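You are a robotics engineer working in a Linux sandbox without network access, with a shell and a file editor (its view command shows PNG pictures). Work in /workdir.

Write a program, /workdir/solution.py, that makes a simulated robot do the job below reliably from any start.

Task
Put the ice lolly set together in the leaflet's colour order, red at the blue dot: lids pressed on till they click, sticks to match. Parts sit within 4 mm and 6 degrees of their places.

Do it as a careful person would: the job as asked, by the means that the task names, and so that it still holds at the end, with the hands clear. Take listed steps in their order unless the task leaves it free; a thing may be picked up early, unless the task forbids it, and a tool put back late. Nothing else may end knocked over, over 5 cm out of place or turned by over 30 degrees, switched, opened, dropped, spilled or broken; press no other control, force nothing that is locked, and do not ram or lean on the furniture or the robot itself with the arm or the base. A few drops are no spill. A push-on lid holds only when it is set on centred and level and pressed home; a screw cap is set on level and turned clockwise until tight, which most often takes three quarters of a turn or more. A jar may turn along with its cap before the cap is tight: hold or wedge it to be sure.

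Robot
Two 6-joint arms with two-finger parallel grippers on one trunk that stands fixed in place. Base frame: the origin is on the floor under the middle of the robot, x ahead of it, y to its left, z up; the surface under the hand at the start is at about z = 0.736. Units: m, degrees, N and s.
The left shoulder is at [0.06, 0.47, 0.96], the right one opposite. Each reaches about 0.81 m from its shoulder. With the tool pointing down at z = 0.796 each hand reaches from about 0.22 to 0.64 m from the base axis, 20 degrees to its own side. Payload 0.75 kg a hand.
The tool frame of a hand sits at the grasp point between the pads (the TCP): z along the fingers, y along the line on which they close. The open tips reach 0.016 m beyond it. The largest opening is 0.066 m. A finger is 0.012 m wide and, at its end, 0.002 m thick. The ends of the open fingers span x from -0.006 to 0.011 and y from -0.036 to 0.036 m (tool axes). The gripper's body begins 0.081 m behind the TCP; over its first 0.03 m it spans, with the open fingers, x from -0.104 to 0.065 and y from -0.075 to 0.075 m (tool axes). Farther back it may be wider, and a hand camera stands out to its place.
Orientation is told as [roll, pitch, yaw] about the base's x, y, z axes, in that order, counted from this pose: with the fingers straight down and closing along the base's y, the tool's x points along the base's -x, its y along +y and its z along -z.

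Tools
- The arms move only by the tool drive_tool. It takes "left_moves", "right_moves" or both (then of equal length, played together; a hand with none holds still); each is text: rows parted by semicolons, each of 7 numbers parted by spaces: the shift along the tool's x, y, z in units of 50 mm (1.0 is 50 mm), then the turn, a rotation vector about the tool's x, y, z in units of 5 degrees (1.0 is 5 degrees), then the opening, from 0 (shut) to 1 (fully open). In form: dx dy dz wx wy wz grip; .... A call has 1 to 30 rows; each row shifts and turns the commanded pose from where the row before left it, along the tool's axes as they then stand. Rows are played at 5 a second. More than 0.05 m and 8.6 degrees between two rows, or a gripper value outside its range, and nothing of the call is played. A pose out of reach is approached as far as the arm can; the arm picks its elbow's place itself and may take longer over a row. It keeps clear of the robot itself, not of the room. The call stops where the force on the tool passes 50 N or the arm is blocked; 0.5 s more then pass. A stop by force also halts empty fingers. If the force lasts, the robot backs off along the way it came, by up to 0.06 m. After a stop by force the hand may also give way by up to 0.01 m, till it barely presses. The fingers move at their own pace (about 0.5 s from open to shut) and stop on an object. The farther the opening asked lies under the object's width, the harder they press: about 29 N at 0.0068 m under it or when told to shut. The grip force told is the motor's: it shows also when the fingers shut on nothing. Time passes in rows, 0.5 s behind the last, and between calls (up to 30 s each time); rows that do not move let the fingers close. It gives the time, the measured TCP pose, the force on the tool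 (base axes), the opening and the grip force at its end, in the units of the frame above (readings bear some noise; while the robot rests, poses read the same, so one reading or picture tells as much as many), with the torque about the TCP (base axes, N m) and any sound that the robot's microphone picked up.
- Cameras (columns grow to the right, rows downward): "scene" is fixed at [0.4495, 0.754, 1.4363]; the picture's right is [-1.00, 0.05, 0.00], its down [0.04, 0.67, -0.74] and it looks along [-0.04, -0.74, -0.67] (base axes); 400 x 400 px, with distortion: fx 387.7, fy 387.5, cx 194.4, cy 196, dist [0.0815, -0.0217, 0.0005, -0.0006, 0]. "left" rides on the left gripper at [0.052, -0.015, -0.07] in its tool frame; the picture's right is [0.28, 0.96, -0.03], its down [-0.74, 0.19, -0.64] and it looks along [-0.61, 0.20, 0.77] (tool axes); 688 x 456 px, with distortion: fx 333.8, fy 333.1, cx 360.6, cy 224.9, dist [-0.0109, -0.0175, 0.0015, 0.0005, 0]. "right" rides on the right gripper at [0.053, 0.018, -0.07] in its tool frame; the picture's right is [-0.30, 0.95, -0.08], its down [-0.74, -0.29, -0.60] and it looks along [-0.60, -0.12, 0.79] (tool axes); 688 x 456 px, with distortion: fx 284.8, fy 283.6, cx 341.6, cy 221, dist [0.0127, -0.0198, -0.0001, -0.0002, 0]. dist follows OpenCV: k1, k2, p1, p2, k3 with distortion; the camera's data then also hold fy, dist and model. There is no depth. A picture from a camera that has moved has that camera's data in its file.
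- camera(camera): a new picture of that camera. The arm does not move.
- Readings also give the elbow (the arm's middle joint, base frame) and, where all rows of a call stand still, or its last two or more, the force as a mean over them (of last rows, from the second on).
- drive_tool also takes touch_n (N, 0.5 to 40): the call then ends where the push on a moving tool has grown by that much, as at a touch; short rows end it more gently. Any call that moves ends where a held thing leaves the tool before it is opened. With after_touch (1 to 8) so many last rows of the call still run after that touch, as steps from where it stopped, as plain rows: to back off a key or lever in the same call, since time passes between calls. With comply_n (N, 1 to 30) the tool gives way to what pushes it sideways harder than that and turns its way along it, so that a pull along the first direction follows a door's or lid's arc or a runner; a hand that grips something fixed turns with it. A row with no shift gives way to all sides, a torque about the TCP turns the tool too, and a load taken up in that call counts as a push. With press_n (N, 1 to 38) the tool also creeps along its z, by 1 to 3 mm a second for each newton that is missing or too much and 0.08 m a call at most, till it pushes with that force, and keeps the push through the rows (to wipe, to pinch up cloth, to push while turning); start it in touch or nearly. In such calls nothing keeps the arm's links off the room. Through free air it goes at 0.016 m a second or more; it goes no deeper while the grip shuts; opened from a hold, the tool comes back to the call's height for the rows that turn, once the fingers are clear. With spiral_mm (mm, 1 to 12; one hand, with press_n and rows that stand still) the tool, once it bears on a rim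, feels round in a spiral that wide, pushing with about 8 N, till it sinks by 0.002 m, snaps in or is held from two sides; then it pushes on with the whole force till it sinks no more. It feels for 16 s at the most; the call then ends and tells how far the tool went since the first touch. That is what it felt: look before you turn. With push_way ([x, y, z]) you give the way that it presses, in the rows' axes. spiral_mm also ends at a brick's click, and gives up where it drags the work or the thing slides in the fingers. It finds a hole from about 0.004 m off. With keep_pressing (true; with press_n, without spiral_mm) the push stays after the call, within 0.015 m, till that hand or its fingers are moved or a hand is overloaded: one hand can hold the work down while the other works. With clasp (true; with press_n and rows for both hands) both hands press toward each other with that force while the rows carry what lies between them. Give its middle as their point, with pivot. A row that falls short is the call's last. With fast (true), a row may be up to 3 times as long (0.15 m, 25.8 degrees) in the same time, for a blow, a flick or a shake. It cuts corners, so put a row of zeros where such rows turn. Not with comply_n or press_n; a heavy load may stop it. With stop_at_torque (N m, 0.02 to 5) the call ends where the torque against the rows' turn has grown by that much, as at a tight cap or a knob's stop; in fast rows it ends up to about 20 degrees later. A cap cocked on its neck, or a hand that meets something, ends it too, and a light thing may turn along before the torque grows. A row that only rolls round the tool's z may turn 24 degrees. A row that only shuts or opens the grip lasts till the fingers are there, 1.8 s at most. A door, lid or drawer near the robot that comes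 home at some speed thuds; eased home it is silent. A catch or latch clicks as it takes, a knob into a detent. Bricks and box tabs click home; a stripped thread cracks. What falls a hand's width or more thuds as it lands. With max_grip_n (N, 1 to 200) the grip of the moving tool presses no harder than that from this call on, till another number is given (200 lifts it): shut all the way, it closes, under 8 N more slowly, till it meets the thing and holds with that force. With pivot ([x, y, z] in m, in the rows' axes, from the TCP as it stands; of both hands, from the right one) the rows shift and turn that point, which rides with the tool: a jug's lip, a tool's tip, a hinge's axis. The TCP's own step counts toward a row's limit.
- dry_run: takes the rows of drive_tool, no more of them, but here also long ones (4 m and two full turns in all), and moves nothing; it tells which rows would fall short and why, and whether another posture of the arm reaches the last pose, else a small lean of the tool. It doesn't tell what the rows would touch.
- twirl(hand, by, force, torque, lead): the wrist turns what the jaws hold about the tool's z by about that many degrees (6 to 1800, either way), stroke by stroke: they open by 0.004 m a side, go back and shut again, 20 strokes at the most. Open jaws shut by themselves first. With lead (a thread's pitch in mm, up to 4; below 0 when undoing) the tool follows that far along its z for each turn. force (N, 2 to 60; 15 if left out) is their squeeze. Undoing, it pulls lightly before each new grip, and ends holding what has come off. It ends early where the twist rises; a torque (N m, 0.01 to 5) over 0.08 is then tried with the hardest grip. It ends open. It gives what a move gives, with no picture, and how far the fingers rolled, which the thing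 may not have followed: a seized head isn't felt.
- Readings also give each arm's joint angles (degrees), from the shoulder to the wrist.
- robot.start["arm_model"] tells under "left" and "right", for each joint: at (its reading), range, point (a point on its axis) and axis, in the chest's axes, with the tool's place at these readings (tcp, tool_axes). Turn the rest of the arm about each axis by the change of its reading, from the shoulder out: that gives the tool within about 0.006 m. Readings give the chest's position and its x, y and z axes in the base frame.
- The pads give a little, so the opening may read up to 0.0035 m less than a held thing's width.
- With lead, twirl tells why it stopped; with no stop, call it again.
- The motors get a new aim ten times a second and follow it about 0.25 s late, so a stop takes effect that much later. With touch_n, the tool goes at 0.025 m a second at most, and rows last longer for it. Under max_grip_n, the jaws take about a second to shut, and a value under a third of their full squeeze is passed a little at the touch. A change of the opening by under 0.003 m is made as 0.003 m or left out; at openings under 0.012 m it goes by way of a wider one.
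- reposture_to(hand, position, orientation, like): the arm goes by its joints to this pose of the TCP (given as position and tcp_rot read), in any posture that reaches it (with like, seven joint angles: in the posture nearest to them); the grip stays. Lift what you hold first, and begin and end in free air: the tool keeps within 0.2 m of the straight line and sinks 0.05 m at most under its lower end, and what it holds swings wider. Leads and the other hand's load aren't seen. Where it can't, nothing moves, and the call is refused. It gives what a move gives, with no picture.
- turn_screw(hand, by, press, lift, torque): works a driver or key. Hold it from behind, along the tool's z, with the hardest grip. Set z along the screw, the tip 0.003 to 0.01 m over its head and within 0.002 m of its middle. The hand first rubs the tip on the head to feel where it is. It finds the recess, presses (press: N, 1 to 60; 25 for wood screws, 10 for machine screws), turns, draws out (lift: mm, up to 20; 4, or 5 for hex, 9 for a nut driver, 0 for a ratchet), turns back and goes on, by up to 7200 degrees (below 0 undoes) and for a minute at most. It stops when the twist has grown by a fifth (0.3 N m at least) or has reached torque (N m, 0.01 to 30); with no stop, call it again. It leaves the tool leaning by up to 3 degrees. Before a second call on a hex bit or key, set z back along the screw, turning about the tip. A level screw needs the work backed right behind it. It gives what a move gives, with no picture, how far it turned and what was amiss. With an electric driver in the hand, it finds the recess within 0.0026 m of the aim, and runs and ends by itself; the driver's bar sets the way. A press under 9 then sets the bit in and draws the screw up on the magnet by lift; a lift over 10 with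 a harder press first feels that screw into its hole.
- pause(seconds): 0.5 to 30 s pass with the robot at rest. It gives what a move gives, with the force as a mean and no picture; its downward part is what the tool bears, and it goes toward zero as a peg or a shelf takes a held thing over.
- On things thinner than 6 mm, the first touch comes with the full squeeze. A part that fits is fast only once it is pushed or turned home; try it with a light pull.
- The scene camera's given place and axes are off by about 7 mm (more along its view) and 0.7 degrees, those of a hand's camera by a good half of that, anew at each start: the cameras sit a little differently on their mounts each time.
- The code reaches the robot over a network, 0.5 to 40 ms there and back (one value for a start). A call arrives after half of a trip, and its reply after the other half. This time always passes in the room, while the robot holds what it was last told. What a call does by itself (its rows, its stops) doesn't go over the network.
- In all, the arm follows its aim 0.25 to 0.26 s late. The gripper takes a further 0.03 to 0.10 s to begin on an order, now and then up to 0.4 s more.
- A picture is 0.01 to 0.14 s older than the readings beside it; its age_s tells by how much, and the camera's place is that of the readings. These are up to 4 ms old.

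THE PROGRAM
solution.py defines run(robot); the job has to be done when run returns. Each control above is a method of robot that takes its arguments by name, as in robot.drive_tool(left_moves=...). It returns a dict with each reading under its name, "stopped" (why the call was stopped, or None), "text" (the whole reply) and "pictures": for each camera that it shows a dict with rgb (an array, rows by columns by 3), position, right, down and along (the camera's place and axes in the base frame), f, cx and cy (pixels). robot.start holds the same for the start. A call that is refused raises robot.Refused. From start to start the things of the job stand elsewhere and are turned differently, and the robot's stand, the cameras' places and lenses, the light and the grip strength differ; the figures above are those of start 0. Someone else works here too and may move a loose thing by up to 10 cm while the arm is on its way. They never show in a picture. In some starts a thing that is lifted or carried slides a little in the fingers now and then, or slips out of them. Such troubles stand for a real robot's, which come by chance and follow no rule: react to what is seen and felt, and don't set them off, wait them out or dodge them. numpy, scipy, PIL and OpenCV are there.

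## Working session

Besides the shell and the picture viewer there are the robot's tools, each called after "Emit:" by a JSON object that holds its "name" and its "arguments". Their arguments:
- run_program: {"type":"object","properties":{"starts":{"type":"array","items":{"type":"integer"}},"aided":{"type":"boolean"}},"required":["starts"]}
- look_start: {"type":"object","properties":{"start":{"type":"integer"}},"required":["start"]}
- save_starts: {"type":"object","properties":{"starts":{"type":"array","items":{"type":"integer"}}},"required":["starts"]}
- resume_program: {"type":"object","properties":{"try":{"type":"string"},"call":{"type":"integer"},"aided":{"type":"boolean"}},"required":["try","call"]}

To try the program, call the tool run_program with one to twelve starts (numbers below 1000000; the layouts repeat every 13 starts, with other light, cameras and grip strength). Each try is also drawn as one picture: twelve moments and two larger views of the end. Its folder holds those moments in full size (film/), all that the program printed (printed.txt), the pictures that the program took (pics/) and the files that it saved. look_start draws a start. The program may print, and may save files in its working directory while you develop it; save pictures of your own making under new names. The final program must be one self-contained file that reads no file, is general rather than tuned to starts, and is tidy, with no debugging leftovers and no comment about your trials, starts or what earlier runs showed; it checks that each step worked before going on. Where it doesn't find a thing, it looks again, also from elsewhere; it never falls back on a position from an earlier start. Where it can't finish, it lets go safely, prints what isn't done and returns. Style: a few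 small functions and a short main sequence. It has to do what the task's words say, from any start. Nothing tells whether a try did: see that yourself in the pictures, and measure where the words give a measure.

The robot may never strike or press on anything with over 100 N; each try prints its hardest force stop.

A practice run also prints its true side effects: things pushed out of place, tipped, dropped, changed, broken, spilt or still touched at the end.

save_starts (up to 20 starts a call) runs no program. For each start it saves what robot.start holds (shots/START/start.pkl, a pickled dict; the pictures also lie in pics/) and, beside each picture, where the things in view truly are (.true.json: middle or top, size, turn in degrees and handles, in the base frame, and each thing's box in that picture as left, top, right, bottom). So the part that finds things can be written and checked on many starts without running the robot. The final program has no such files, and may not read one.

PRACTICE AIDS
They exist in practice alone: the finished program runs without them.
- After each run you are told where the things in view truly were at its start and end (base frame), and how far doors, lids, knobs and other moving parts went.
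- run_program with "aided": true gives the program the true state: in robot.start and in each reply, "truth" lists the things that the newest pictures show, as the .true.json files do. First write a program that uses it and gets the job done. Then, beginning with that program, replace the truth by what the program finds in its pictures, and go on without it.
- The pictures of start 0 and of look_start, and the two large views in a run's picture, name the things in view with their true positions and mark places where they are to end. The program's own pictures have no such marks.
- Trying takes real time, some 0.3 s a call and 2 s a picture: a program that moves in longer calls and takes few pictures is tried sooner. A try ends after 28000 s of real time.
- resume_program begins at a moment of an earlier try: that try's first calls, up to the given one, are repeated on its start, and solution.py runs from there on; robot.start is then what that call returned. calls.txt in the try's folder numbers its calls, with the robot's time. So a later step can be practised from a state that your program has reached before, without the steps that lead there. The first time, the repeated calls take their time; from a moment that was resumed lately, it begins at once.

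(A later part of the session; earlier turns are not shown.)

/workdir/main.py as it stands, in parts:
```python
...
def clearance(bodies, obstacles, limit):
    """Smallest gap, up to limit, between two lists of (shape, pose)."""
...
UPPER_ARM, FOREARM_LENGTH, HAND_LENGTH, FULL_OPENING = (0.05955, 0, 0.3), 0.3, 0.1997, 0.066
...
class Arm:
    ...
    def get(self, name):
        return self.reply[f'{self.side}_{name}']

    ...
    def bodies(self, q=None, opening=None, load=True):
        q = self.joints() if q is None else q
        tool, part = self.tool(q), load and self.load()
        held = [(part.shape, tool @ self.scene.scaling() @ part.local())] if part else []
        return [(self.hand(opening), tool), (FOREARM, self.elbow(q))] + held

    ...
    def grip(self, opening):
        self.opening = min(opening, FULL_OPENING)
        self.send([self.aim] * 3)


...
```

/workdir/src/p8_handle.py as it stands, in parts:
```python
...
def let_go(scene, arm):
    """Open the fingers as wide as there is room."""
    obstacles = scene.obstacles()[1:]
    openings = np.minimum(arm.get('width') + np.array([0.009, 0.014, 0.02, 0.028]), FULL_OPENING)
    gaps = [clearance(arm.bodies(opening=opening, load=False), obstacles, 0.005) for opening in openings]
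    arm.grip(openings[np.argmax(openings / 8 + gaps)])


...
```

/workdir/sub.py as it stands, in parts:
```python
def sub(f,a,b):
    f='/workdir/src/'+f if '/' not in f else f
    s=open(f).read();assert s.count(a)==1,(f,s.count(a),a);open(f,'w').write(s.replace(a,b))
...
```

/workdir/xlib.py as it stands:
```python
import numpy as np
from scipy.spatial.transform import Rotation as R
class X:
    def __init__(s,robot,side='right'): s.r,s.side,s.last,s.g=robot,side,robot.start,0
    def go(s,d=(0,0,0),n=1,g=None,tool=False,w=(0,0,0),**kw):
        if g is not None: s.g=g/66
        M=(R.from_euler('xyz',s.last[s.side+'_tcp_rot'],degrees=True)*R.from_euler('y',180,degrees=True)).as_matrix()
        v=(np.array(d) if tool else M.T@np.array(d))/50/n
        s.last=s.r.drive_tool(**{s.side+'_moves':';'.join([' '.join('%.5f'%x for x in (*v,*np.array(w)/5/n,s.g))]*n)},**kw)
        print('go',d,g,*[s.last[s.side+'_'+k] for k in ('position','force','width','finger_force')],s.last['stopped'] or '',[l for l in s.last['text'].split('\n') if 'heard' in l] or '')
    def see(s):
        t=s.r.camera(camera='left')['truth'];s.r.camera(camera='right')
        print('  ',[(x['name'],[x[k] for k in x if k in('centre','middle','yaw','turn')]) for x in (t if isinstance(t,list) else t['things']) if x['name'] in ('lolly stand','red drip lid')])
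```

Emit:
{"name": "resume_program", "arguments": {"try": "017_start119", "call": 388, "aided": true}}

```text
start 119: the program ran to its end; ended at 630 s after 17 calls; force stops 0; side effects: none; picture: runs/027_start119/film.png
truly, at the start (base frame, m): lolly stand middle [0.398, 0.048, 0.766], turned -154.0 degrees; lolly mould middle [0.489, 0.434, 0.785], turned -65.0 degrees; red lolly stick middle [0.627, 0.098, 0.805], turned -97.0 degrees; lolly mould middle [0.341, 0.274, 0.785], turned 66.0 degrees; yellow lolly stick middle [0.624, 0.045, 0.805], turned 83.0 degrees; lolly mould middle [0.411, 0.382, 0.785], turned 94.0 degrees; green lolly stick middle [0.637, 0.151, 0.805], turned -97.0 degrees; lolly mould middle [0.477, 0.335, 0.785], turned 93.0 degrees; blue lolly stick middle [0.615, -0.008, 0.805], turned 83.0 degrees; red drip lid middle [0.667, -0.314, 0.748], turned -26.0 degrees; yellow drip lid middle [0.584, -0.173, 0.748], turned 113.0 degrees; green drip lid middle [0.374, -0.233, 0.748], turned -152.0 degrees; blue drip lid middle [0.476, -0.276, 0.748], turned -100.0 degrees; stick holder middle [0.626, 0.071, 0.759], turned -97.0 degrees
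truly, at the end (base frame, m): lolly stand middle [0.394, 0.051, 0.766], turned -155.0 degrees; lolly mould middle [0.427, 0.067, 0.79], turned 25.0 degrees; red lolly stick middle [0.627, 0.098, 0.805], turned -97.0 degrees; lolly mould middle [0.495, 0.098, 0.79], turned 26.0 degrees; yellow lolly stick middle [0.624, 0.045, 0.805], turned 83.0 degrees; lolly mould middle [0.292, 0.003, 0.79], turned 25.0 degrees; green lolly stick middle [0.637, 0.151, 0.805], turned -97.0 degrees; lolly mould middle [0.36, 0.035, 0.79], turned 26.0 degrees; blue lolly stick middle [0.615, -0.008, 0.805], turned 83.0 degrees; red drip lid middle [0.495, 0.098, 0.838], turned 25.0 degrees; yellow drip lid middle [0.584, -0.173, 0.748], turned 113.0 degrees; green drip lid middle [0.374, -0.233, 0.748], turned -152.0 degrees; blue drip lid middle [0.476, -0.276, 0.748], turned -100.0 degrees; stick holder middle [0.626, 0.071, 0.759], turned -97.0 degrees; leaflet middle [0.818, 0.172, 0.864], turned -86.0 degrees
   [('lolly stand', [[0.394, 0.051, 0.766], -155.0]), ('red drip lid', [[0.495, 0.098, 0.838], 25.0])]
go (0, 0, 0) 38.8 [0.4882, 0.0989, 0.8493] [-0.6, -1.6, 1.5] 0.0386 0.1  
   [('lolly stand', [[0.394, 0.051, 0.766], -155.0]), ('red drip lid', [[0.495, 0.098, 0.838], 25.0])]
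go (0, 0, 0) 42.5 [0.4878, 0.0989, 0.8486] [1.3, 0.5, 0.7] 0.0427 0.2  
   [('lolly stand', [[0.394, 0.051, 0.766], -155.0]), ('red drip lid', [[0.495, 0.098, 0.838], 25.0])]
go (0, 0, 0) 63.2 [0.488, 0.098, 0.8477] [-0.7, -0.2, 1.2] 0.0636 0.0  
   [('lolly stand', [[0.394, 0.051, 0.766], -155.0]), ('red drip lid', [[0.495, 0.098, 0.838], 25.0])]
go (0, 0, 15) None [0.4866, 0.0947, 0.8446] [-0.8, -0.6, -1.6] 0.0636 0.1  
   [('lolly stand', [[0.394, 0.051, 0.766], -155.0]), ('red drip lid', [[0.495, 0.098, 0.838], 25.0])]
go (0, 0, 15) None [0.4861, 0.0936, 0.8512] [0.6, 0.9, -2.3] 0.0636 0.0  
   [('lolly stand', [[0.394, 0.051, 0.766], -155.0]), ('red drip lid', [[0.495, 0.098, 0.838], 25.0])]
```

```bash
cd /workdir && cat xlib.py > solution.py && cat >> solution.py <<'E'
def run(robot):
    x=X(robot);x.see()
    w=robot.start['right_width']*1000
    x.go(n=3,g=w+9);x.see()
    x.go(n=3,g=w+18);x.see()
    x.go(n=3,g=w+21.3);x.see()
    x.go(n=3,g=66);x.see()
E
```

```text
(no output)
```

Emit:
{"name": "resume_program", "arguments": {"try": "017_start119", "call": 388, "aided": true}}

```text
start 119: the program ran to its end; ended at 629 s after 14 calls; force stops 0; side effects: none; picture: runs/028_start119/film.png
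truly, at the start (base frame, m): lolly stand middle [0.398, 0.048, 0.766], turned -154.0 degrees; lolly mould middle [0.489, 0.434, 0.785], turned -65.0 degrees; red lolly stick middle [0.627, 0.098, 0.805], turned -97.0 degrees; lolly mould middle [0.341, 0.274, 0.785], turned 66.0 degrees; yellow lolly stick middle [0.624, 0.045, 0.805], turned 83.0 degrees; lolly mould middle [0.411, 0.382, 0.785], turned 94.0 degrees; green lolly stick middle [0.637, 0.151, 0.805], turned -97.0 degrees; lolly mould middle [0.477, 0.335, 0.785], turned 93.0 degrees; blue lolly stick middle [0.615, -0.008, 0.805], turned 83.0 degrees; red drip lid middle [0.667, -0.314, 0.748], turned -26.0 degrees; yellow drip lid middle [0.584, -0.173, 0.748], turned 113.0 degrees; green drip lid middle [0.374, -0.233, 0.748], turned -152.0 degrees; blue drip lid middle [0.476, -0.276, 0.748], turned -100.0 degrees; stick holder middle [0.626, 0.071, 0.759], turned -97.0 degrees
truly, at the end (base frame, m): lolly stand middle [0.394, 0.051, 0.766], turned -155.0 degrees; lolly mould middle [0.427, 0.067, 0.79], turned 25.0 degrees; red lolly stick middle [0.627, 0.098, 0.805], turned -97.0 degrees; lolly mould middle [0.495, 0.098, 0.79], turned 26.0 degrees; yellow lolly stick middle [0.624, 0.045, 0.805], turned 83.0 degrees; lolly mould middle [0.292, 0.003, 0.79], turned 25.0 degrees; green lolly stick middle [0.637, 0.151, 0.805], turned -97.0 degrees; lolly mould middle [0.36, 0.035, 0.79], turned 26.0 degrees; blue lolly stick middle [0.615, -0.008, 0.805], turned 83.0 degrees; red drip lid middle [0.495, 0.098, 0.838], turned 25.0 degrees; green drip lid middle [0.374, -0.233, 0.748], turned -152.0 degrees; blue drip lid middle [0.476, -0.276, 0.748], turned -100.0 degrees; stick holder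 middle [0.626, 0.071, 0.759], turned -97.0 degrees; leaflet middle [0.818, 0.172, 0.864], turned -86.0 degrees
   [('lolly stand', [[0.394, 0.051, 0.766], -155.0]), ('red drip lid', [[0.495, 0.098, 0.838], 25.0])]
go (0, 0, 0) 44.5 [0.4885, 0.0989, 0.8493] [-1.6, -1.5, 0.9] 0.0445 0.0  
   [('lolly stand', [[0.394, 0.051, 0.766], -155.0]), ('red drip lid', [[0.495, 0.098, 0.838], 25.0])]
go (0, 0, 0) 53.5 [0.4878, 0.099, 0.8487] [0.9, 1.1, 0.4] 0.0536 0.1  
   [('lolly stand', [[0.394, 0.051, 0.766], -155.0]), ('red drip lid', [[0.495, 0.098, 0.838], 25.0])]
go (0, 0, 0) 56.8 [0.4882, 0.0978, 0.8478] [-0.2, -1.2, 0.7] 0.0566 0.1  
   [('lolly stand', [[0.394, 0.051, 0.766], -155.0]), ('red drip lid', [[0.495, 0.098, 0.838], 25.0])]
go (0, 0, 0) 66 [0.4882, 0.0978, 0.8478] [0.4, -0.5, 0.9] 0.0656 0.1  
   [('lolly stand', [[0.394, 0.051, 0.766], -155.0]), ('red drip lid', [[0.495, 0.098, 0.838], 25.0])]
```

```bash
cd /workdir && cat xlib.py > solution.py && cat >> solution.py <<'E'
def run(robot):
    x=X(robot)
    w=robot.start['right_width']*1000
    x.go(n=3,g=w+3.5)
    x.go(n=3,g=63.2);x.see()
    x.go((0,0,45),n=6);x.see()
E
```

```text
(no output)
```

Emit:
{"name": "resume_program", "arguments": {"try": "023_start221", "call": 308, "aided": true}}

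```text
start 221: the program ran to its end; ended at 456 s after 7 calls; force stops 0; side effects: none; picture: runs/029_start221/film.png
truly, at the start (base frame, m): lolly stand middle [0.361, 0.069, 0.763], turned -76.0 degrees; lolly mould middle [0.496, 0.402, 0.782], turned -5.0 degrees; red lolly stick middle [0.548, 0.163, 0.802], turned -91.0 degrees; lolly mould middle [0.576, 0.262, 0.782], turned 148.0 degrees; yellow lolly stick middle [0.546, 0.057, 0.802], turned -91.0 degrees; lolly mould middle [0.395, 0.359, 0.782], turned -9.0 degrees; green lolly stick middle [0.545, 0.004, 0.802], turned -91.0 degrees; lolly mould middle [0.481, 0.313, 0.782], turned 172.0 degrees; blue lolly stick middle [0.547, 0.11, 0.802], turned -91.0 degrees; red drip lid middle [0.505, -0.21, 0.745], turned 46.0 degrees; yellow drip lid middle [0.301, -0.084, 0.745], turned -168.0 degrees; green drip lid middle [0.376, -0.219, 0.745], turned -9.0 degrees; blue drip lid middle [0.556, -0.083, 0.745], turned 3.0 degrees; stick holder middle [0.545, 0.083, 0.757], turned -91.0 degrees
truly, at the end (base frame, m): lolly stand middle [0.359, 0.083, 0.763], turned -77.0 degrees; lolly mould middle [0.351, 0.12, 0.787], turned -77.0 degrees; red lolly stick middle [0.548, 0.163, 0.802], turned -91.0 degrees; yellow lolly stick middle [0.546, 0.057, 0.802], turned -91.0 degrees; lolly mould middle [0.368, 0.047, 0.787], turned -77.0 degrees; green lolly stick middle [0.545, 0.004, 0.802], turned -91.0 degrees; lolly mould middle [0.333, 0.191, 0.787], turned 103.0 degrees; blue lolly stick middle [0.547, 0.11, 0.802], turned -91.0 degrees; red drip lid middle [0.333, 0.191, 0.835], turned 103.0 degrees; yellow drip lid middle [0.301, -0.084, 0.745], turned -168.0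 degrees; green drip lid middle [0.376, -0.219, 0.745], turned -9.0 degrees; blue drip lid middle [0.556, -0.083, 0.745], turned 3.0 degrees; stick holder middle [0.545, 0.083, 0.757], turned -91.0 degrees
go (0, 0, 0) 38.7 [0.3331, 0.1837, 0.8404] [1.7, 3.5, 0.9] 0.0385 0.2  
go (0, 0, 0) 63.2 [0.333, 0.1836, 0.8402] [-0.7, -1.7, 1.1] 0.0634 0.1  
   [('lolly stand', [[0.359, 0.083, 0.763], -77.0]), ('red drip lid', [[0.333, 0.191, 0.835], 103.0])]
go (0, 0, 45) None [0.3306, 0.1804, 0.861] [1.5, 2.3, -2.6] 0.0634 0.1  
   [('lolly stand', [[0.359, 0.083, 0.763], -77.0]), ('red drip lid', [[0.333, 0.191, 0.835], 103.0])]
```

```bash
cd /workdir && cat xlib.py > solution.py && cat >> solution.py <<'E'
def run(robot):
    x=X(robot)
    w=robot.start['right_width']*1000
    x.go(n=3,g=63.2);x.see()
    x.go(n=3,g=w+3.5);x.see()
    x.go(n=3,g=w+7);x.see()
    x.go(n=3,g=63.2);x.see()
    x.go((0,0,45),n=6);x.see()
E
cat src/p4_scene.py src/p6_find.py
```

```text
# ---------------------------------------------------------------- the scene

PICTURE_ERROR = spread(0.03, 0.03, 0.03, 0.02, 0.02, 0.02)
DIMLY_SEEN, SEEN, PLAINLY_SEEN = 0.48, 0.6, 0.68
CREPT, NUDGED, SLIPPED = spread(0.2, 0.2, 0.2, 0.2, 0.2, 0.2), spread(5, 5, 4, 6, 6, 6), spread(5, 0.5, 5, 2, 7, 2)


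class Part:
    """A thing whose pose is parent @ joint @ error @ offset. Without a parent its place is unknown."""

    def __init__(self, scene, kind, colour):
        self.scene, self.kind, self.colour, self.shape, self.belief = scene, kind, colour, SHAPES[kind], scene.belief
        self.slot = self.belief.add(np.zeros(6))
        self.parent, self.joint, self.offset, self.play = None, np.eye(4), np.eye(4), np.zeros(6)
        self.goal, self.last_seen, self.traces, self.tries, self.clicked, self.done = None, None, [], 0, False, False

    def __str__(self):
        return f'{self.colour} {self.kind}'

    def attach(self, parent, joint, offset, play):
        self.parent, self.joint, self.offset, self.play = parent, joint, offset, play
        self.belief.forget(self.slot, play)

    def doubt(self, nudged):
        """Allow for a creep or a nudge since the last look. A seated part stays within its play."""
        if isinstance(self.parent, Part):
            self.belief.forget(self.slot, self.play, 0 if nudged else 0.98)
        elif nudged and isinstance(self.parent, Arm):
            self.belief.loosen(self.slot, SLIPPED)
        elif nudged:
            self.belief.loosen(self.slot, np.minimum(NUDGED, 4 * self.play))
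        else:
            self.belief.loosen(self.slot, np.minimum(CREPT, 0.2 * self.play))

    def lose(self):
        """Give up the part's place. Till it is found again, the arms keep clear of where it stood with all in it."""
        self.traces = [part.body() for part in self.scene.parts if self in part.chain() and self.root() is self.scene]
        self.last_seen, self.parent, self.done = self.pose(), None, False

    def local(self):
        return self.joint @ twist(self.belief.x[self.slot]) @ self.offset

    def pose(self):
        return self.parent.pose() @ self.local()

    def body(self):
        return self.shape, self.pose()

    def centre(self):
        return carry(self.pose(), self.shape.centre)

    @property
    def slots(self):
        return [self.slot] + self.parent.slots

    def chain(self):
        """The parts that this one sits in, from the lowest up, and itself."""
        return (self.parent.chain() if isinstance(self.parent, Part) else []) + [self]

    def root(self):
        return self.chain()[0].parent

    def lid(self):
        return next((lid for lid in self.scene.lids.values() if lid.parent is self), None)


class Scene:
    """The table, as the parent of all that stands on it, with the things and the arms."""

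    def __init__(self, robot):
        self.robot, self.belief = robot, Belief()
        self.slot = self.belief.add([0.05, 0.01])
        self.slots = [self.slot]
        self.arms = left, right = Arm(self, 'left'), Arm(self, 'right')
        left.other, right.other = right, left
        self.stand, self.holder = Part(self, 'stand', 'white'), Part(self, 'holder', 'wood')
        self.moulds = [Part(self, 'mould', 'white') for _ in WINDOWS]
        self.lids, self.sticks = ({colour: Part(self, kind, colour) for colour in COLOURS} for kind in ('lid', 'stick'))
        self.parts = [self.stand, self.holder, *self.moulds, *self.lids.values(), *self.sticks.values()]
        # Till the leaflet is found, the arms keep out of the whole far side of the table.
        self.leaflet = FAR_SIDE, shift(0.81, 0, 0.74)
        self.order, self.unseen, self.clicks = [], [], 0

    def scale(self):
        return math.exp(self.belief.x[self.slot][0])

    def scaling(self):
        return np.diag([self.scale()] * 3 + [1])

    def pose(self):
        return shift(z=0.738 + self.belief.x[self.slot][1]) @ self.scaling()

    def placed(self):
        return [part for part in self.parts if part.root()]

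    def obstacles(self, ignored=None):
        """All that the arms must keep clear of, apart from each other; the table comes first."""
        parts = [part for part in self.parts if ignored not in part.chain()]
        things = [part.body() for part in parts if part.root() is self]
        traces = [body for part in parts if not part.parent for body in part.traces]
        return [(TABLE, self.pose()), (TRUNK, np.eye(4)), self.leaflet] + self.unseen + things + traces

    def snap(self, arm):
        return View(self.robot.camera(camera=arm.side)['pictures'][arm.side], arm)

    def around(self, view, part):
        """The bodies near a part in a view's frame: those of its own colour, and the others."""
        back = inv(view.pose)
        alike, others = [], [(view.hand, inv(view.arm.mount()))]
        others += [(shape, back @ pose) for shape, pose in view.other_arm]
        for other in self.placed():
            if other is not part:
                (alike if other.colour == part.colour else others).append((other.shape, back @ other.pose()))
        (alike if part.colour == 'white' else others).append((self.leaflet[0], back @ self.leaflet[1]))
        return alike, others

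    def measure(self, view, part, least=SEEN):
        """Fit a part in a view and learn from a good fit. Returns the share of its edges found; nan if out of sight."""
        with view.arm.as_at(view.read):
            view.pose = view.arm.camera()
            slots = part.slots + view.arm.slots
            slopes = self.belief.slopes(lambda: unscaled(inv(view.arm.camera()) @ part.pose()), slots)
            covariance = slopes @ self.belief.covariance @ slopes.T + np.diag(PICTURE_ERROR ** 2)
            fit = match(view, part, inv(view.pose) @ part.pose(), covariance, self.around(view, part))
            FITS.append((view, part, fit, fit and fit.move @ np.linalg.solve(covariance, fit.move))) #dbg
            if fit is None:
                return np.nan
            quality = fit.quality * (fit.move @ np.linalg.solve(covariance, fit.move) < 40)
            if quality >= least:
                self.belief.update(slopes, covariance, fit)
                view.pose = view.arm.camera()
            return quality

    def track(self, views, part):
        """Follow a part in new views, in which it has either stayed or been nudged.

        Returns the greatest share of its edges that a view shows; nan if it is out of sight.
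        """
        before, shares, states = self.belief.state(), [], []
        for nudged, bonus in ((False, 0.07), (True, 0)):
            self.belief.restore(before)
            part.doubt(nudged)
            shares.append([self.measure(view, part, SEEN - bonus) + bonus for view in views])
            states.append(self.belief.state())
        greatest = np.fmax.reduce(shares, 1, initial=np.nan)
        best = np.argmax(np.nan_to_num(shares, nan=0.5).sum(1) * (greatest >= SEEN))
        if best: log('  nudged', part) #dbg
        self.belief.restore(states[best])
        return greatest[best]

    def look(self, arms, *parts):
        """Take a picture with each arm and follow the parts, what they sit in and their lids."""
        views = [self.snap(arm) for arm in arms]
        seen = {link: self.track(views, link) for part in parts for link in (part.lid() or part).chain()}
        report(self) #dbg
        return seen


# ---------------------------------------------------------------- finding things

CELL = 0.0025
GRID = np.moveaxis(np.mgrid[0.17:0.85:CELL, -0.56:0.65:CELL], 0, -1)
ON_SIDE, ON_END, UPSIDE_DOWN = turn(x=90 * DEG), turn(y=90 * DEG), turn(x=math.pi)
RESTS = {'stand': [np.eye(4)], 'holder': [np.eye(4)], 'stick': [ON_SIDE, np.eye(4), ON_END],
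         'mould': [np.eye(4), ON_SIDE, ON_END, UPSIDE_DOWN], 'lid': [np.eye(4), UPSIDE_DOWN, ON_SIDE, ON_END]}
SEAT_PLAY = {'mould': spread(0.7, 0.7, 1.5, 2, 2, 1.5), 'lid': spread(0.5, 0.5, 2, 2, 2, 1.5),
             'stick': spread(1, 1, 1.5, 2, 2, 4)}


def resting(shape, rotation):
    """The shape so turned, with its middle over the origin and its lowest point on the ground."""
    corners = carry(rotation, shape.corners)
    return shift(*-carry(rotation, shape.centre)[:2], -corners[:, 2].min()) @ rotation


def colour_map(views, colour, height):
    """For each cell of the table: the share of views that show the colour at that height over it."""
    points = np.dstack([GRID, np.full(GRID.shape[:2], height)])
    ayes, votes = sum(view.votes(colour, points) for view in views)
    return ayes / (votes + 0.5)


def peaks(image, count):
    """The highest local maxima of a map."""
    found = np.argwhere((image > 0.06) & (image >= cv2.dilate(image, np.ones((15, 15)))))
    return sorted(map(tuple, found), key=lambda cell: -image[cell])[:count]


def top_face(scene, shape, rest):
    """The height of a resting shape, and a filter that answers to its top as seen from above."""
    top, span = carry(rest, shape.corners)[:, 2].max(), int(shape.radius / CELL) + 10
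    cells = np.moveaxis(np.mgrid[-span:span + 1, -span:span + 1], 0, -1) * CELL
    rays = np.c_[cells.reshape(-1, 2), np.full((2 * span + 1) ** 2, -10)]
    depths = shape.cast(shift(z=-10) @ scene.scaling() @ shift(z=-top) @ rest, rays)[0]
    face = depths.reshape(cells.shape[:2]) < 1.0008
    face = face if shape is SHAPES['mould'] else binary_fill_holes(face)
    near, far = (cv2.dilate(np.uint8(face), np.ones((size, size))) for size in (3, 13))
    around = (far - near) * (1 + 4 * binary_fill_holes(face))
    return top, np.float32(face / face.sum() - around / around.sum())


def spots(scene, part, rest, views):
    """Places and yaws at which the part's top stands out in its colour, the likeliest first."""
    top, face = top_face(scene, part.shape, rest)
    share = colour_map(views, part.colour, carry(scene.pose(), np.array([0, 0, top - 0.001]))[2])
    taken = np.zeros(share.shape, np.uint8)
    for shape, pose in [scene.leaflet] + [other.body() for other in scene.placed() if other.colour == part.colour]:
        cells = np.int32((carry(pose, shape.corners)[:, :2] - GRID[0, 0]) / CELL)
        cv2.fillConvexPoly(taken, cv2.convexHull(cells[:, ::-1]), 1)
    yaws, middle = np.arange(0, 180, 15), (len(face) // 2,) * 2
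    faces = [cv2.warpAffine(face, cv2.getRotationMatrix2D(middle, int(yaw), 1), face.shape) for yaw in yaws]
    scores = np.array([cv2.filter2D(share, -1, turned) for turned in faces])
    best = scores.max(0) * (1 - taken)
    return [(GRID[i, j] / scene.scale(), yaw * DEG)
            for i, j in peaks(best, 6) for yaw in yaws[np.argsort(-scores[:, i, j])[:3]]]


def hunch(scene, part, views):
    """The place that looks most like a part which has not been found."""
    found = spots(scene, part, resting(part.shape, RESTS[part.kind][0]), views)
    return scene.pose() @ shift(*found[0][0]) if found else None


def guesses(scene, part, views):
    """Ways to attach a part that are worth a trial. Its rarer ways to lie are left to a closer look."""
    if part.goal and part.goal.parent.root() is scene:
        yield *part.goal[:3], 2 * SEAT_PLAY[part.kind]
    if part.kind == 'stick' and scene.holder.parent:
        for y, x in itertools.product((0, -16, 16), SLOTS):
            yield scene.holder, shift(x * MM, y * MM, 8 * MM), np.eye(4), SEAT_PLAY['stick'] * (3 if y else 1)
    doubt = max(5, 0.1 * part.shape.radius / MM)
    if part.traces and part in (scene.stand, scene.holder):
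        yield scene, inv(scene.pose()) @ part.last_seen, np.eye(4), spread(doubt, doubt, 0.2, 0.1, 0.1, 7)
    for rotation in RESTS[part.kind][:1 if part.last_seen is None else None]:
        rest, lying = resting(part.shape, rotation), abs(rotation[2, 2]) < 0.5
        tilt = 2 if lying else 0.1
        for (spot, yaw), flip in itertools.product(spots(scene, part, rest, views), (0, math.pi)[:1 + lying]):
            yield scene, shift(*spot), turn(z=yaw + flip) @ rest, spread(doubt, doubt, 0.2 + tilt / 2, tilt, tilt, 7)


def clearest(scene, part, views):
    """The views that show most of the part, the best first."""
    points, scores = carry(part.pose(), part.shape.points[::len(part.shape.points) // 40]), []
    for view in views:
        rays = carry(inv(view.pose), points)
        sight = ((view.sight(points) > 0.1) & (first_hit(sum(scene.around(view, part), []), rays) > 0.97)).mean()
        scores.append((sight > 0.35) * sight ** 3 * view.focal[0] / norm(rays.mean(0)))
    return [views[k] for k in np.argsort(scores)[::-1] if scores[k]]


def has_room(scene, part):
    """Whether nothing else is known to be where the part is taken to be."""
    twins = [norm(other.centre() - part.centre()) < 0.015 for other in scene.placed() if other.kind == part.kind]
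    others = [scene.leaflet] + [other.body() for other in scene.placed() if part not in other.chain()]
    return sum(twins) == 1 and (part.parent is not scene or clearance([part.body()], others, 0) > -0.007)


def agreement(scene, part, views):
    """The share of its edges that the clearest views show of a part where it is attached; zero if they disagree."""
    ayes, noes = [], []
    for view in clearest(scene, part, views)[:5]:
        least = SEEN if ayes else PLAINLY_SEEN
        share = scene.measure(view, part, least) if len(noes) < 2 else np.nan
        ayes += [share] * int(share >= least)
        noes += [share] * int(share < SEEN)
    return np.mean(ayes + noes) if len(noes) < 2 and len(ayes) >= 2 + len(noes) and has_room(scene, part) else 0


def dot_places(scene, size=3):
    """Circles round the two places on the stand where its dot may be."""
    circles = [ring(size, size, 4.5, size / 2, (130 * end, 31 * end)) for end in (-1, 1)]
    return carry(scene.stand.pose(), np.array(circles))


def orient(scene, views):
    """Turn the stand's frame so that the blue dot lies at its -x end. Tells whether the dot is clear."""
    dot, around = (np.array([view.votes('blue', dot_places(scene, size))[0].mean(1) for view in views])
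                   for size in (4, 24))
    seen = np.maximum(dot - 3 * around, 0).sum(0)
    log(' dot', seen) #dbg
    scene.stand.offset = scene.stand.offset @ turn(z=math.pi * seen.argmax())
    return seen.max() > 0.5 + 3 * seen.min()


def find(scene, part, views):
    """Search the views for a part, and attach it in the way that fits them best. Tells whether it was found."""
    before, found, part.parent = scene.belief.state(), None, None
    best = 0.74 if part.colour in COLOURS and part.tries < 5 else 0
    for guess in guesses(scene, part, views):
        part.attach(*guess)
        if (share := agreement(scene, part, views)) > best + 0.02:
            best, found = share, (guess, scene.belief.state())
        scene.belief.restore(before)
        part.parent = None
        if best > 0.82:
            break
    if found:
        part.attach(*found[0])
        scene.belief.restore(found[1])
        if part.traces and part in (scene.stand, scene.holder) and part.pose()[:, 0] @ part.last_seen[:, 0] < 0:
            part.offset = part.offset @ turn(z=math.pi)
    DEV['share'] = best #dbg
    return bool(found)


def calibrate(scene, views):
    """Find the stand and, from all views of it, the errors of the arms. Tells whether most views agree."""
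    doubts = scene.belief.covariance.copy()
    if not find(scene, scene.stand, views):
        return False
    for again in (False, True):
        if again:
            scene.belief.covariance = doubts
            scene.belief.loosen(scene.stand.slot, spread(20, 20, 0.1, 0.1, 0.1, 5))
        votes = [(view.arm, scene.measure(view, scene.stand, 0.7) >= 0.7)
                 for view in clearest(scene, scene.stand, views)]
    for view in views:
        with view.arm.as_at(view.read):
            view.pose = view.arm.camera()
    return all(votes.count((arm, True)) >= max(3, 2 * votes.count((arm, False))) for arm in scene.arms)


def read_leaflet(scene, views):
    """Find the row of four colours in the leaflet's view from above: it gives their order and the board's place."""
    height, rows = 0.054, []
    maps = [cv2.GaussianBlur(colour_map(views, colour, scene.pose()[2, 3] + height), (0, 0), 2) for colour in COLOURS]
    for cells in itertools.product(*(peaks(share * (GRID[..., 0] > 0.58), 8) for share in maps)):
        order = sorted(range(4), key=lambda k: -cells[k][1])
        steps = np.diff([GRID[cells[k]] for k in order], axis=0)
        if abs(steps - steps.mean(0)).max() < 0.008 and 0.024 < norm(steps.mean(0)) < 0.034:
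            rows.append((min(share[cell] for share, cell in zip(maps, cells)), order, cells))
    if not rows or max(rows)[0] < 0.25 or 0 not in (max(rows)[1][0], max(rows)[1][-1]):
        return False
    _, order, cells = max(rows)
    step, middle = np.polyfit(np.arange(4) - 1.5, [GRID[cells[k]] for k in order], 1)
    width = 14.4 * norm(step) / MM
    board = Shape([(ring(width, 200, 0, at=(0, 100)), ring(width, 10, 280, at=(0, 167)))], step=15)
    foot = shift(-4.55 * norm(step), -height / math.tan(60 * DEG))
    scene.leaflet = board, shift(*middle, scene.pose()[2, 3]) @ turn(z=math.atan2(step[1], step[0])) @ foot
    scene.order = [COLOURS[k] for k in (order if order[0] == 0 else order[::-1])]
    return True
```

Emit:
{"name": "resume_program", "arguments": {"try": "023_start221", "call": 308, "aided": true}}

```text
start 221: the program ran to its end; ended at 459 s after 15 calls; force stops 0; side effects: none; picture: runs/030_start221/film.png
truly, at the start (base frame, m): lolly stand middle [0.361, 0.069, 0.763], turned -76.0 degrees; lolly mould middle [0.496, 0.402, 0.782], turned -5.0 degrees; red lolly stick middle [0.548, 0.163, 0.802], turned -91.0 degrees; lolly mould middle [0.576, 0.262, 0.782], turned 148.0 degrees; yellow lolly stick middle [0.546, 0.057, 0.802], turned -91.0 degrees; lolly mould middle [0.395, 0.359, 0.782], turned -9.0 degrees; green lolly stick middle [0.545, 0.004, 0.802], turned -91.0 degrees; lolly mould middle [0.481, 0.313, 0.782], turned 172.0 degrees; blue lolly stick middle [0.547, 0.11, 0.802], turned -91.0 degrees; red drip lid middle [0.505, -0.21, 0.745], turned 46.0 degrees; yellow drip lid middle [0.301, -0.084, 0.745], turned -168.0 degrees; green drip lid middle [0.376, -0.219, 0.745], turned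 -9.0 degrees; blue drip lid middle [0.556, -0.083, 0.745], turned 3.0 degrees; stick holder middle [0.545, 0.083, 0.757], turned -91.0 degrees
truly, at the end (base frame, m): lolly stand middle [0.359, 0.082, 0.763], turned -75.0 degrees; lolly mould middle [0.349, 0.118, 0.787], turned -75.0 degrees; red lolly stick middle [0.548, 0.163, 0.802], turned -91.0 degrees; yellow lolly stick middle [0.546, 0.057, 0.802], turned -91.0 degrees; lolly mould middle [0.37, 0.047, 0.787], turned -75.0 degrees; green lolly stick middle [0.545, 0.004, 0.802], turned -91.0 degrees; lolly mould middle [0.329, 0.189, 0.787], turned 105.0 degrees; blue lolly stick middle [0.547, 0.11, 0.802], turned -91.0 degrees; red drip lid middle [0.329, 0.189, 0.835], turned 105.0 degrees; yellow drip lid middle [0.301, -0.084, 0.745], turned -168.0 degrees; green drip lid middle [0.376, -0.219, 0.745], turned -9.0 degrees; blue drip lid middle [0.556, -0.083, 0.745], turned 3.0 degrees; stick holder middle [0.545, 0.083, 0.757], turned -91.0 degrees
go (0, 0, 0) 63.2 [0.3325, 0.1851, 0.844] [0.5, 1.9, 1.3] 0.0634 0.0  
   [('lolly stand', [[0.367, 0.085, 0.763], -78.0]), ('red drip lid', [[0.342, 0.193, 0.835], 102.0])]
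go (0, 0, 0) 38.7 [0.3331, 0.1829, 0.8382] [-1.1, -0.3, 0.6] 0.0383 0.1  
   [('lolly stand', [[0.359, 0.082, 0.763], -75.0]), ('red drip lid', [[0.331, 0.189, 0.835], 105.0])]
go (0, 0, 0) 42.2 [0.3327, 0.1836, 0.839] [1.2, 2.3, 0.3] 0.0422 0.0  
   [('lolly stand', [[0.359, 0.082, 0.763], -75.0]), ('red drip lid', [[0.329, 0.189, 0.835], 105.0])]
go (0, 0, 0) 63.2 [0.3327, 0.1836, 0.839] [0.0, -0.2, 0.6] 0.0634 0.1  
   [('lolly stand', [[0.359, 0.082, 0.763], -75.0]), ('red drip lid', [[0.329, 0.189, 0.835], 105.0])]
go (0, 0, 45) None [0.3317, 0.1811, 0.8596] [0.4, 1.4, -2.8] 0.0634 0.0  
   [('lolly stand', [[0.359, 0.082, 0.763], -75.0]), ('red drip lid', [[0.329, 0.189, 0.835], 105.0])]
```

```bash
cd /workdir && cat > e1.py <<'E'
from sub import *
sub('p8_handle.py','''    """Open the fingers as wide as there is room."""
    obstacles = scene.obstacles()[1:]
    openings = np.minimum(arm.get('width') + np.array([0.009, 0.014, 0.02, 0.028]), FULL_OPENING)
    gaps = [clearance(arm.bodies(opening=opening, load=False), obstacles, 0.005) for opening in openings]
    arm.grip(openings[np.argmax(openings / 8 + gaps)])
''','''    """Open the fingers: in small steps, so that nothing clings to a pad, and then as wide as there is room."""
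    obstacles, width = scene.obstacles()[1:], arm.get('width')
    openings = np.minimum(width + np.array([0.0105, 0.014, 0.02, 0.028]), FULL_OPENING)
    gaps = [clearance(arm.bodies(opening=opening, load=False), obstacles, 0.005) for opening in openings]
    for opening in (width + 0.0035, width + 0.007, openings[np.argmax(openings / 8 + gaps)]):
        arm.grip(opening)
''')
E
python3 e1.py
python3 build.py dev go; python3 lint.py; cat sm.sh; cat src/dev.py | head -70; python3 -c "
print([(s,s%13) for s in range(246,262)])"
```

```text
undefined {}
once ['__str__', 'run']
lines 1659 long 0
for r in runs/$1_*; do echo "== $r snaps $(grep -c 'snap' $r/log.txt) pecks $(grep -c 'PECK' $r/log.txt) maxpeck $(grep PECK $r/log.txt | awk '{print $3}' | sort -n | tail -1) tamp $(grep -c TAMP $r/log.txt) moves $(grep -c MOVE $r/log.txt) $(grep -E "SEARCH|TROUBLE|gone|explore" $r/log.txt | sed 's/white //; s/explore True//; s/\(\.[0-9][0-9]\)[0-9]*/\1/' | tr '\n' ';')"; grep TEXT $r/log.txt | grep -v snap | cut -c1-200; done


# ================================================================ dev harness
import pickle, time, sys, traceback, os, io, base64, zlib
np.set_printoptions(suppress=True, precision=2, linewidth=200, floatmode='fixed')
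UNIT = spread(1, 1, 1, 1, 1, 1)
FITS, DEV = [], dict(n=0, file=None, pics=True)
T0 = time.time()
def unit(v): return v / norm(v)
def log(*a):
    if DEV['file']: print('#%d' % DEV['n'], *a, file=DEV['file'], flush=True)
def desc(p):
    g = p.pose; return '%s%s%+d%s' % (p.arm.side[0], 'se'[int(abs(g[0, 1]) > .72)], round(math.degrees(math.acos(-g[2, 2])) * np.sign(-g[2, 0])), 'k' if .1 < abs(g[0, 1]) < .9 else '')
def overlay(scene, view, parts=None, z=1):
    im = np.clip(view.rgb[:, :, ::-1], 0, 255).astype(np.uint8).copy()
    if z != 1: im = cv2.resize(im, None, fx=z, fy=z, interpolation=cv2.INTER_CUBIC)
    for p in parts or scene.placed():
        if not p.root(): continue
        e = outline(view, p, inv(view.pose) @ p.pose(), *scene.around(view, p))
        for u in e.pixels: cv2.circle(im, tuple(np.round(((u + .5) * z - .5) * 16).astype(int)), 10, (255, 0, 255), -1, cv2.LINE_AA, 4)
    return im[::-1, ::-1].copy()
def report(scene):
    for view in {id(f[0]): f[0] for f in FITS}.values():
        fs = [f for f in FITS if f[0] is view]
        if not hasattr(view, 'n') or view.n < DEV['n'] - 1: continue
        log('  pic', view.n, view.arm.side[0], ' '.join(p.kind + ':' + ('-' if f is None else '%.2f/%d/%d' % (f.quality, m, f.count)) for v, p, f, m in fs))
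        if DEV['pics']: cv2.imwrite('o%04d.jpg' % view.n, overlay(scene, view, list({f[1] for f in fs})), [1, 90])
    FITS.clear()
_snap = Scene.snap
def snap(self, arm):
    v = _snap(self, arm); v.n = DEV['n']; return v
Scene.snap = snap
Scene.__str__ = lambda s: 'table'
class Tap:
    def __init__(s, robot):
        s.r, s.start, s.Refused, s.log = robot, robot.start, robot.Refused, []
    def __getattr__(s, name):
        if name.startswith('__'): raise AttributeError(name)
        def call(**kw):
            if DEV['pics'] and time.time() - T0 > DEV.get('limit', 4500): log('TIME LIMIT'); print('DEV TIME LIMIT'); raise KeyboardInterrupt
            t = time.time(); r = getattr(s.r, name)(**kw); DEV['n'] += 1; DEV[name] = DEV.get(name, 0) + np.array([time.time() - t, 1])
            s.log.append((name, kw, dict(r, pictures={c: dict(p, rgb=None) for c, p in r.get('pictures', {}).items()})))
            extra = [l for l in r['text'].split('\n') if l.strip() and not l.startswith(('left', 'right', 'chest', 't:', 'stops so'))]
            if name == 'drive_tool' and (extra or r['stopped']): log('  TEXT', extra)
            return r
        return call
class Pick(pickle.Pickler):
    def persistent_id(s, o):
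        if isinstance(o, Tap): return 'tap'
        if isinstance(o, type) and globals().get(o.__name__) is o: return 'class ' + o.__name__
        for k, v in SHAPES.items():
            if o is v: return 'shape ' + k
def thaw(data, tap):
    u = pickle.Unpickler(io.BytesIO(data))
    u.persistent_load = lambda p: tap if p == 'tap' else globals()[p[6:]] if p.startswith('class') else SHAPES[p[6:]]
    scene, DEV['n'], RNG.bit_generator.state = u.load()
    return scene
def checkpoint(scene):
    log('CHECKPOINT cpu %.0f' % time.process_time(), DEV.get('camera'), DEV.get('drive_tool'))
    if DEV['pics']: Pick(open('ck%04d.pkl' % DEV['n'], 'wb')).dump((scene, DEV['n'], RNG.bit_generator.state))
    DEV['parts'] = DEV.get('parts', 99) - 1
    if DEV['parts'] < 0: raise KeyboardInterrupt
[(246, 12), (247, 0), (248, 1), (249, 2), (250, 3), (251, 4), (252, 5), (253, 6), (254, 7), (255, 8), (256, 9), (257, 10), (258, 11), (259, 12), (260, 0), (261, 1)]
```

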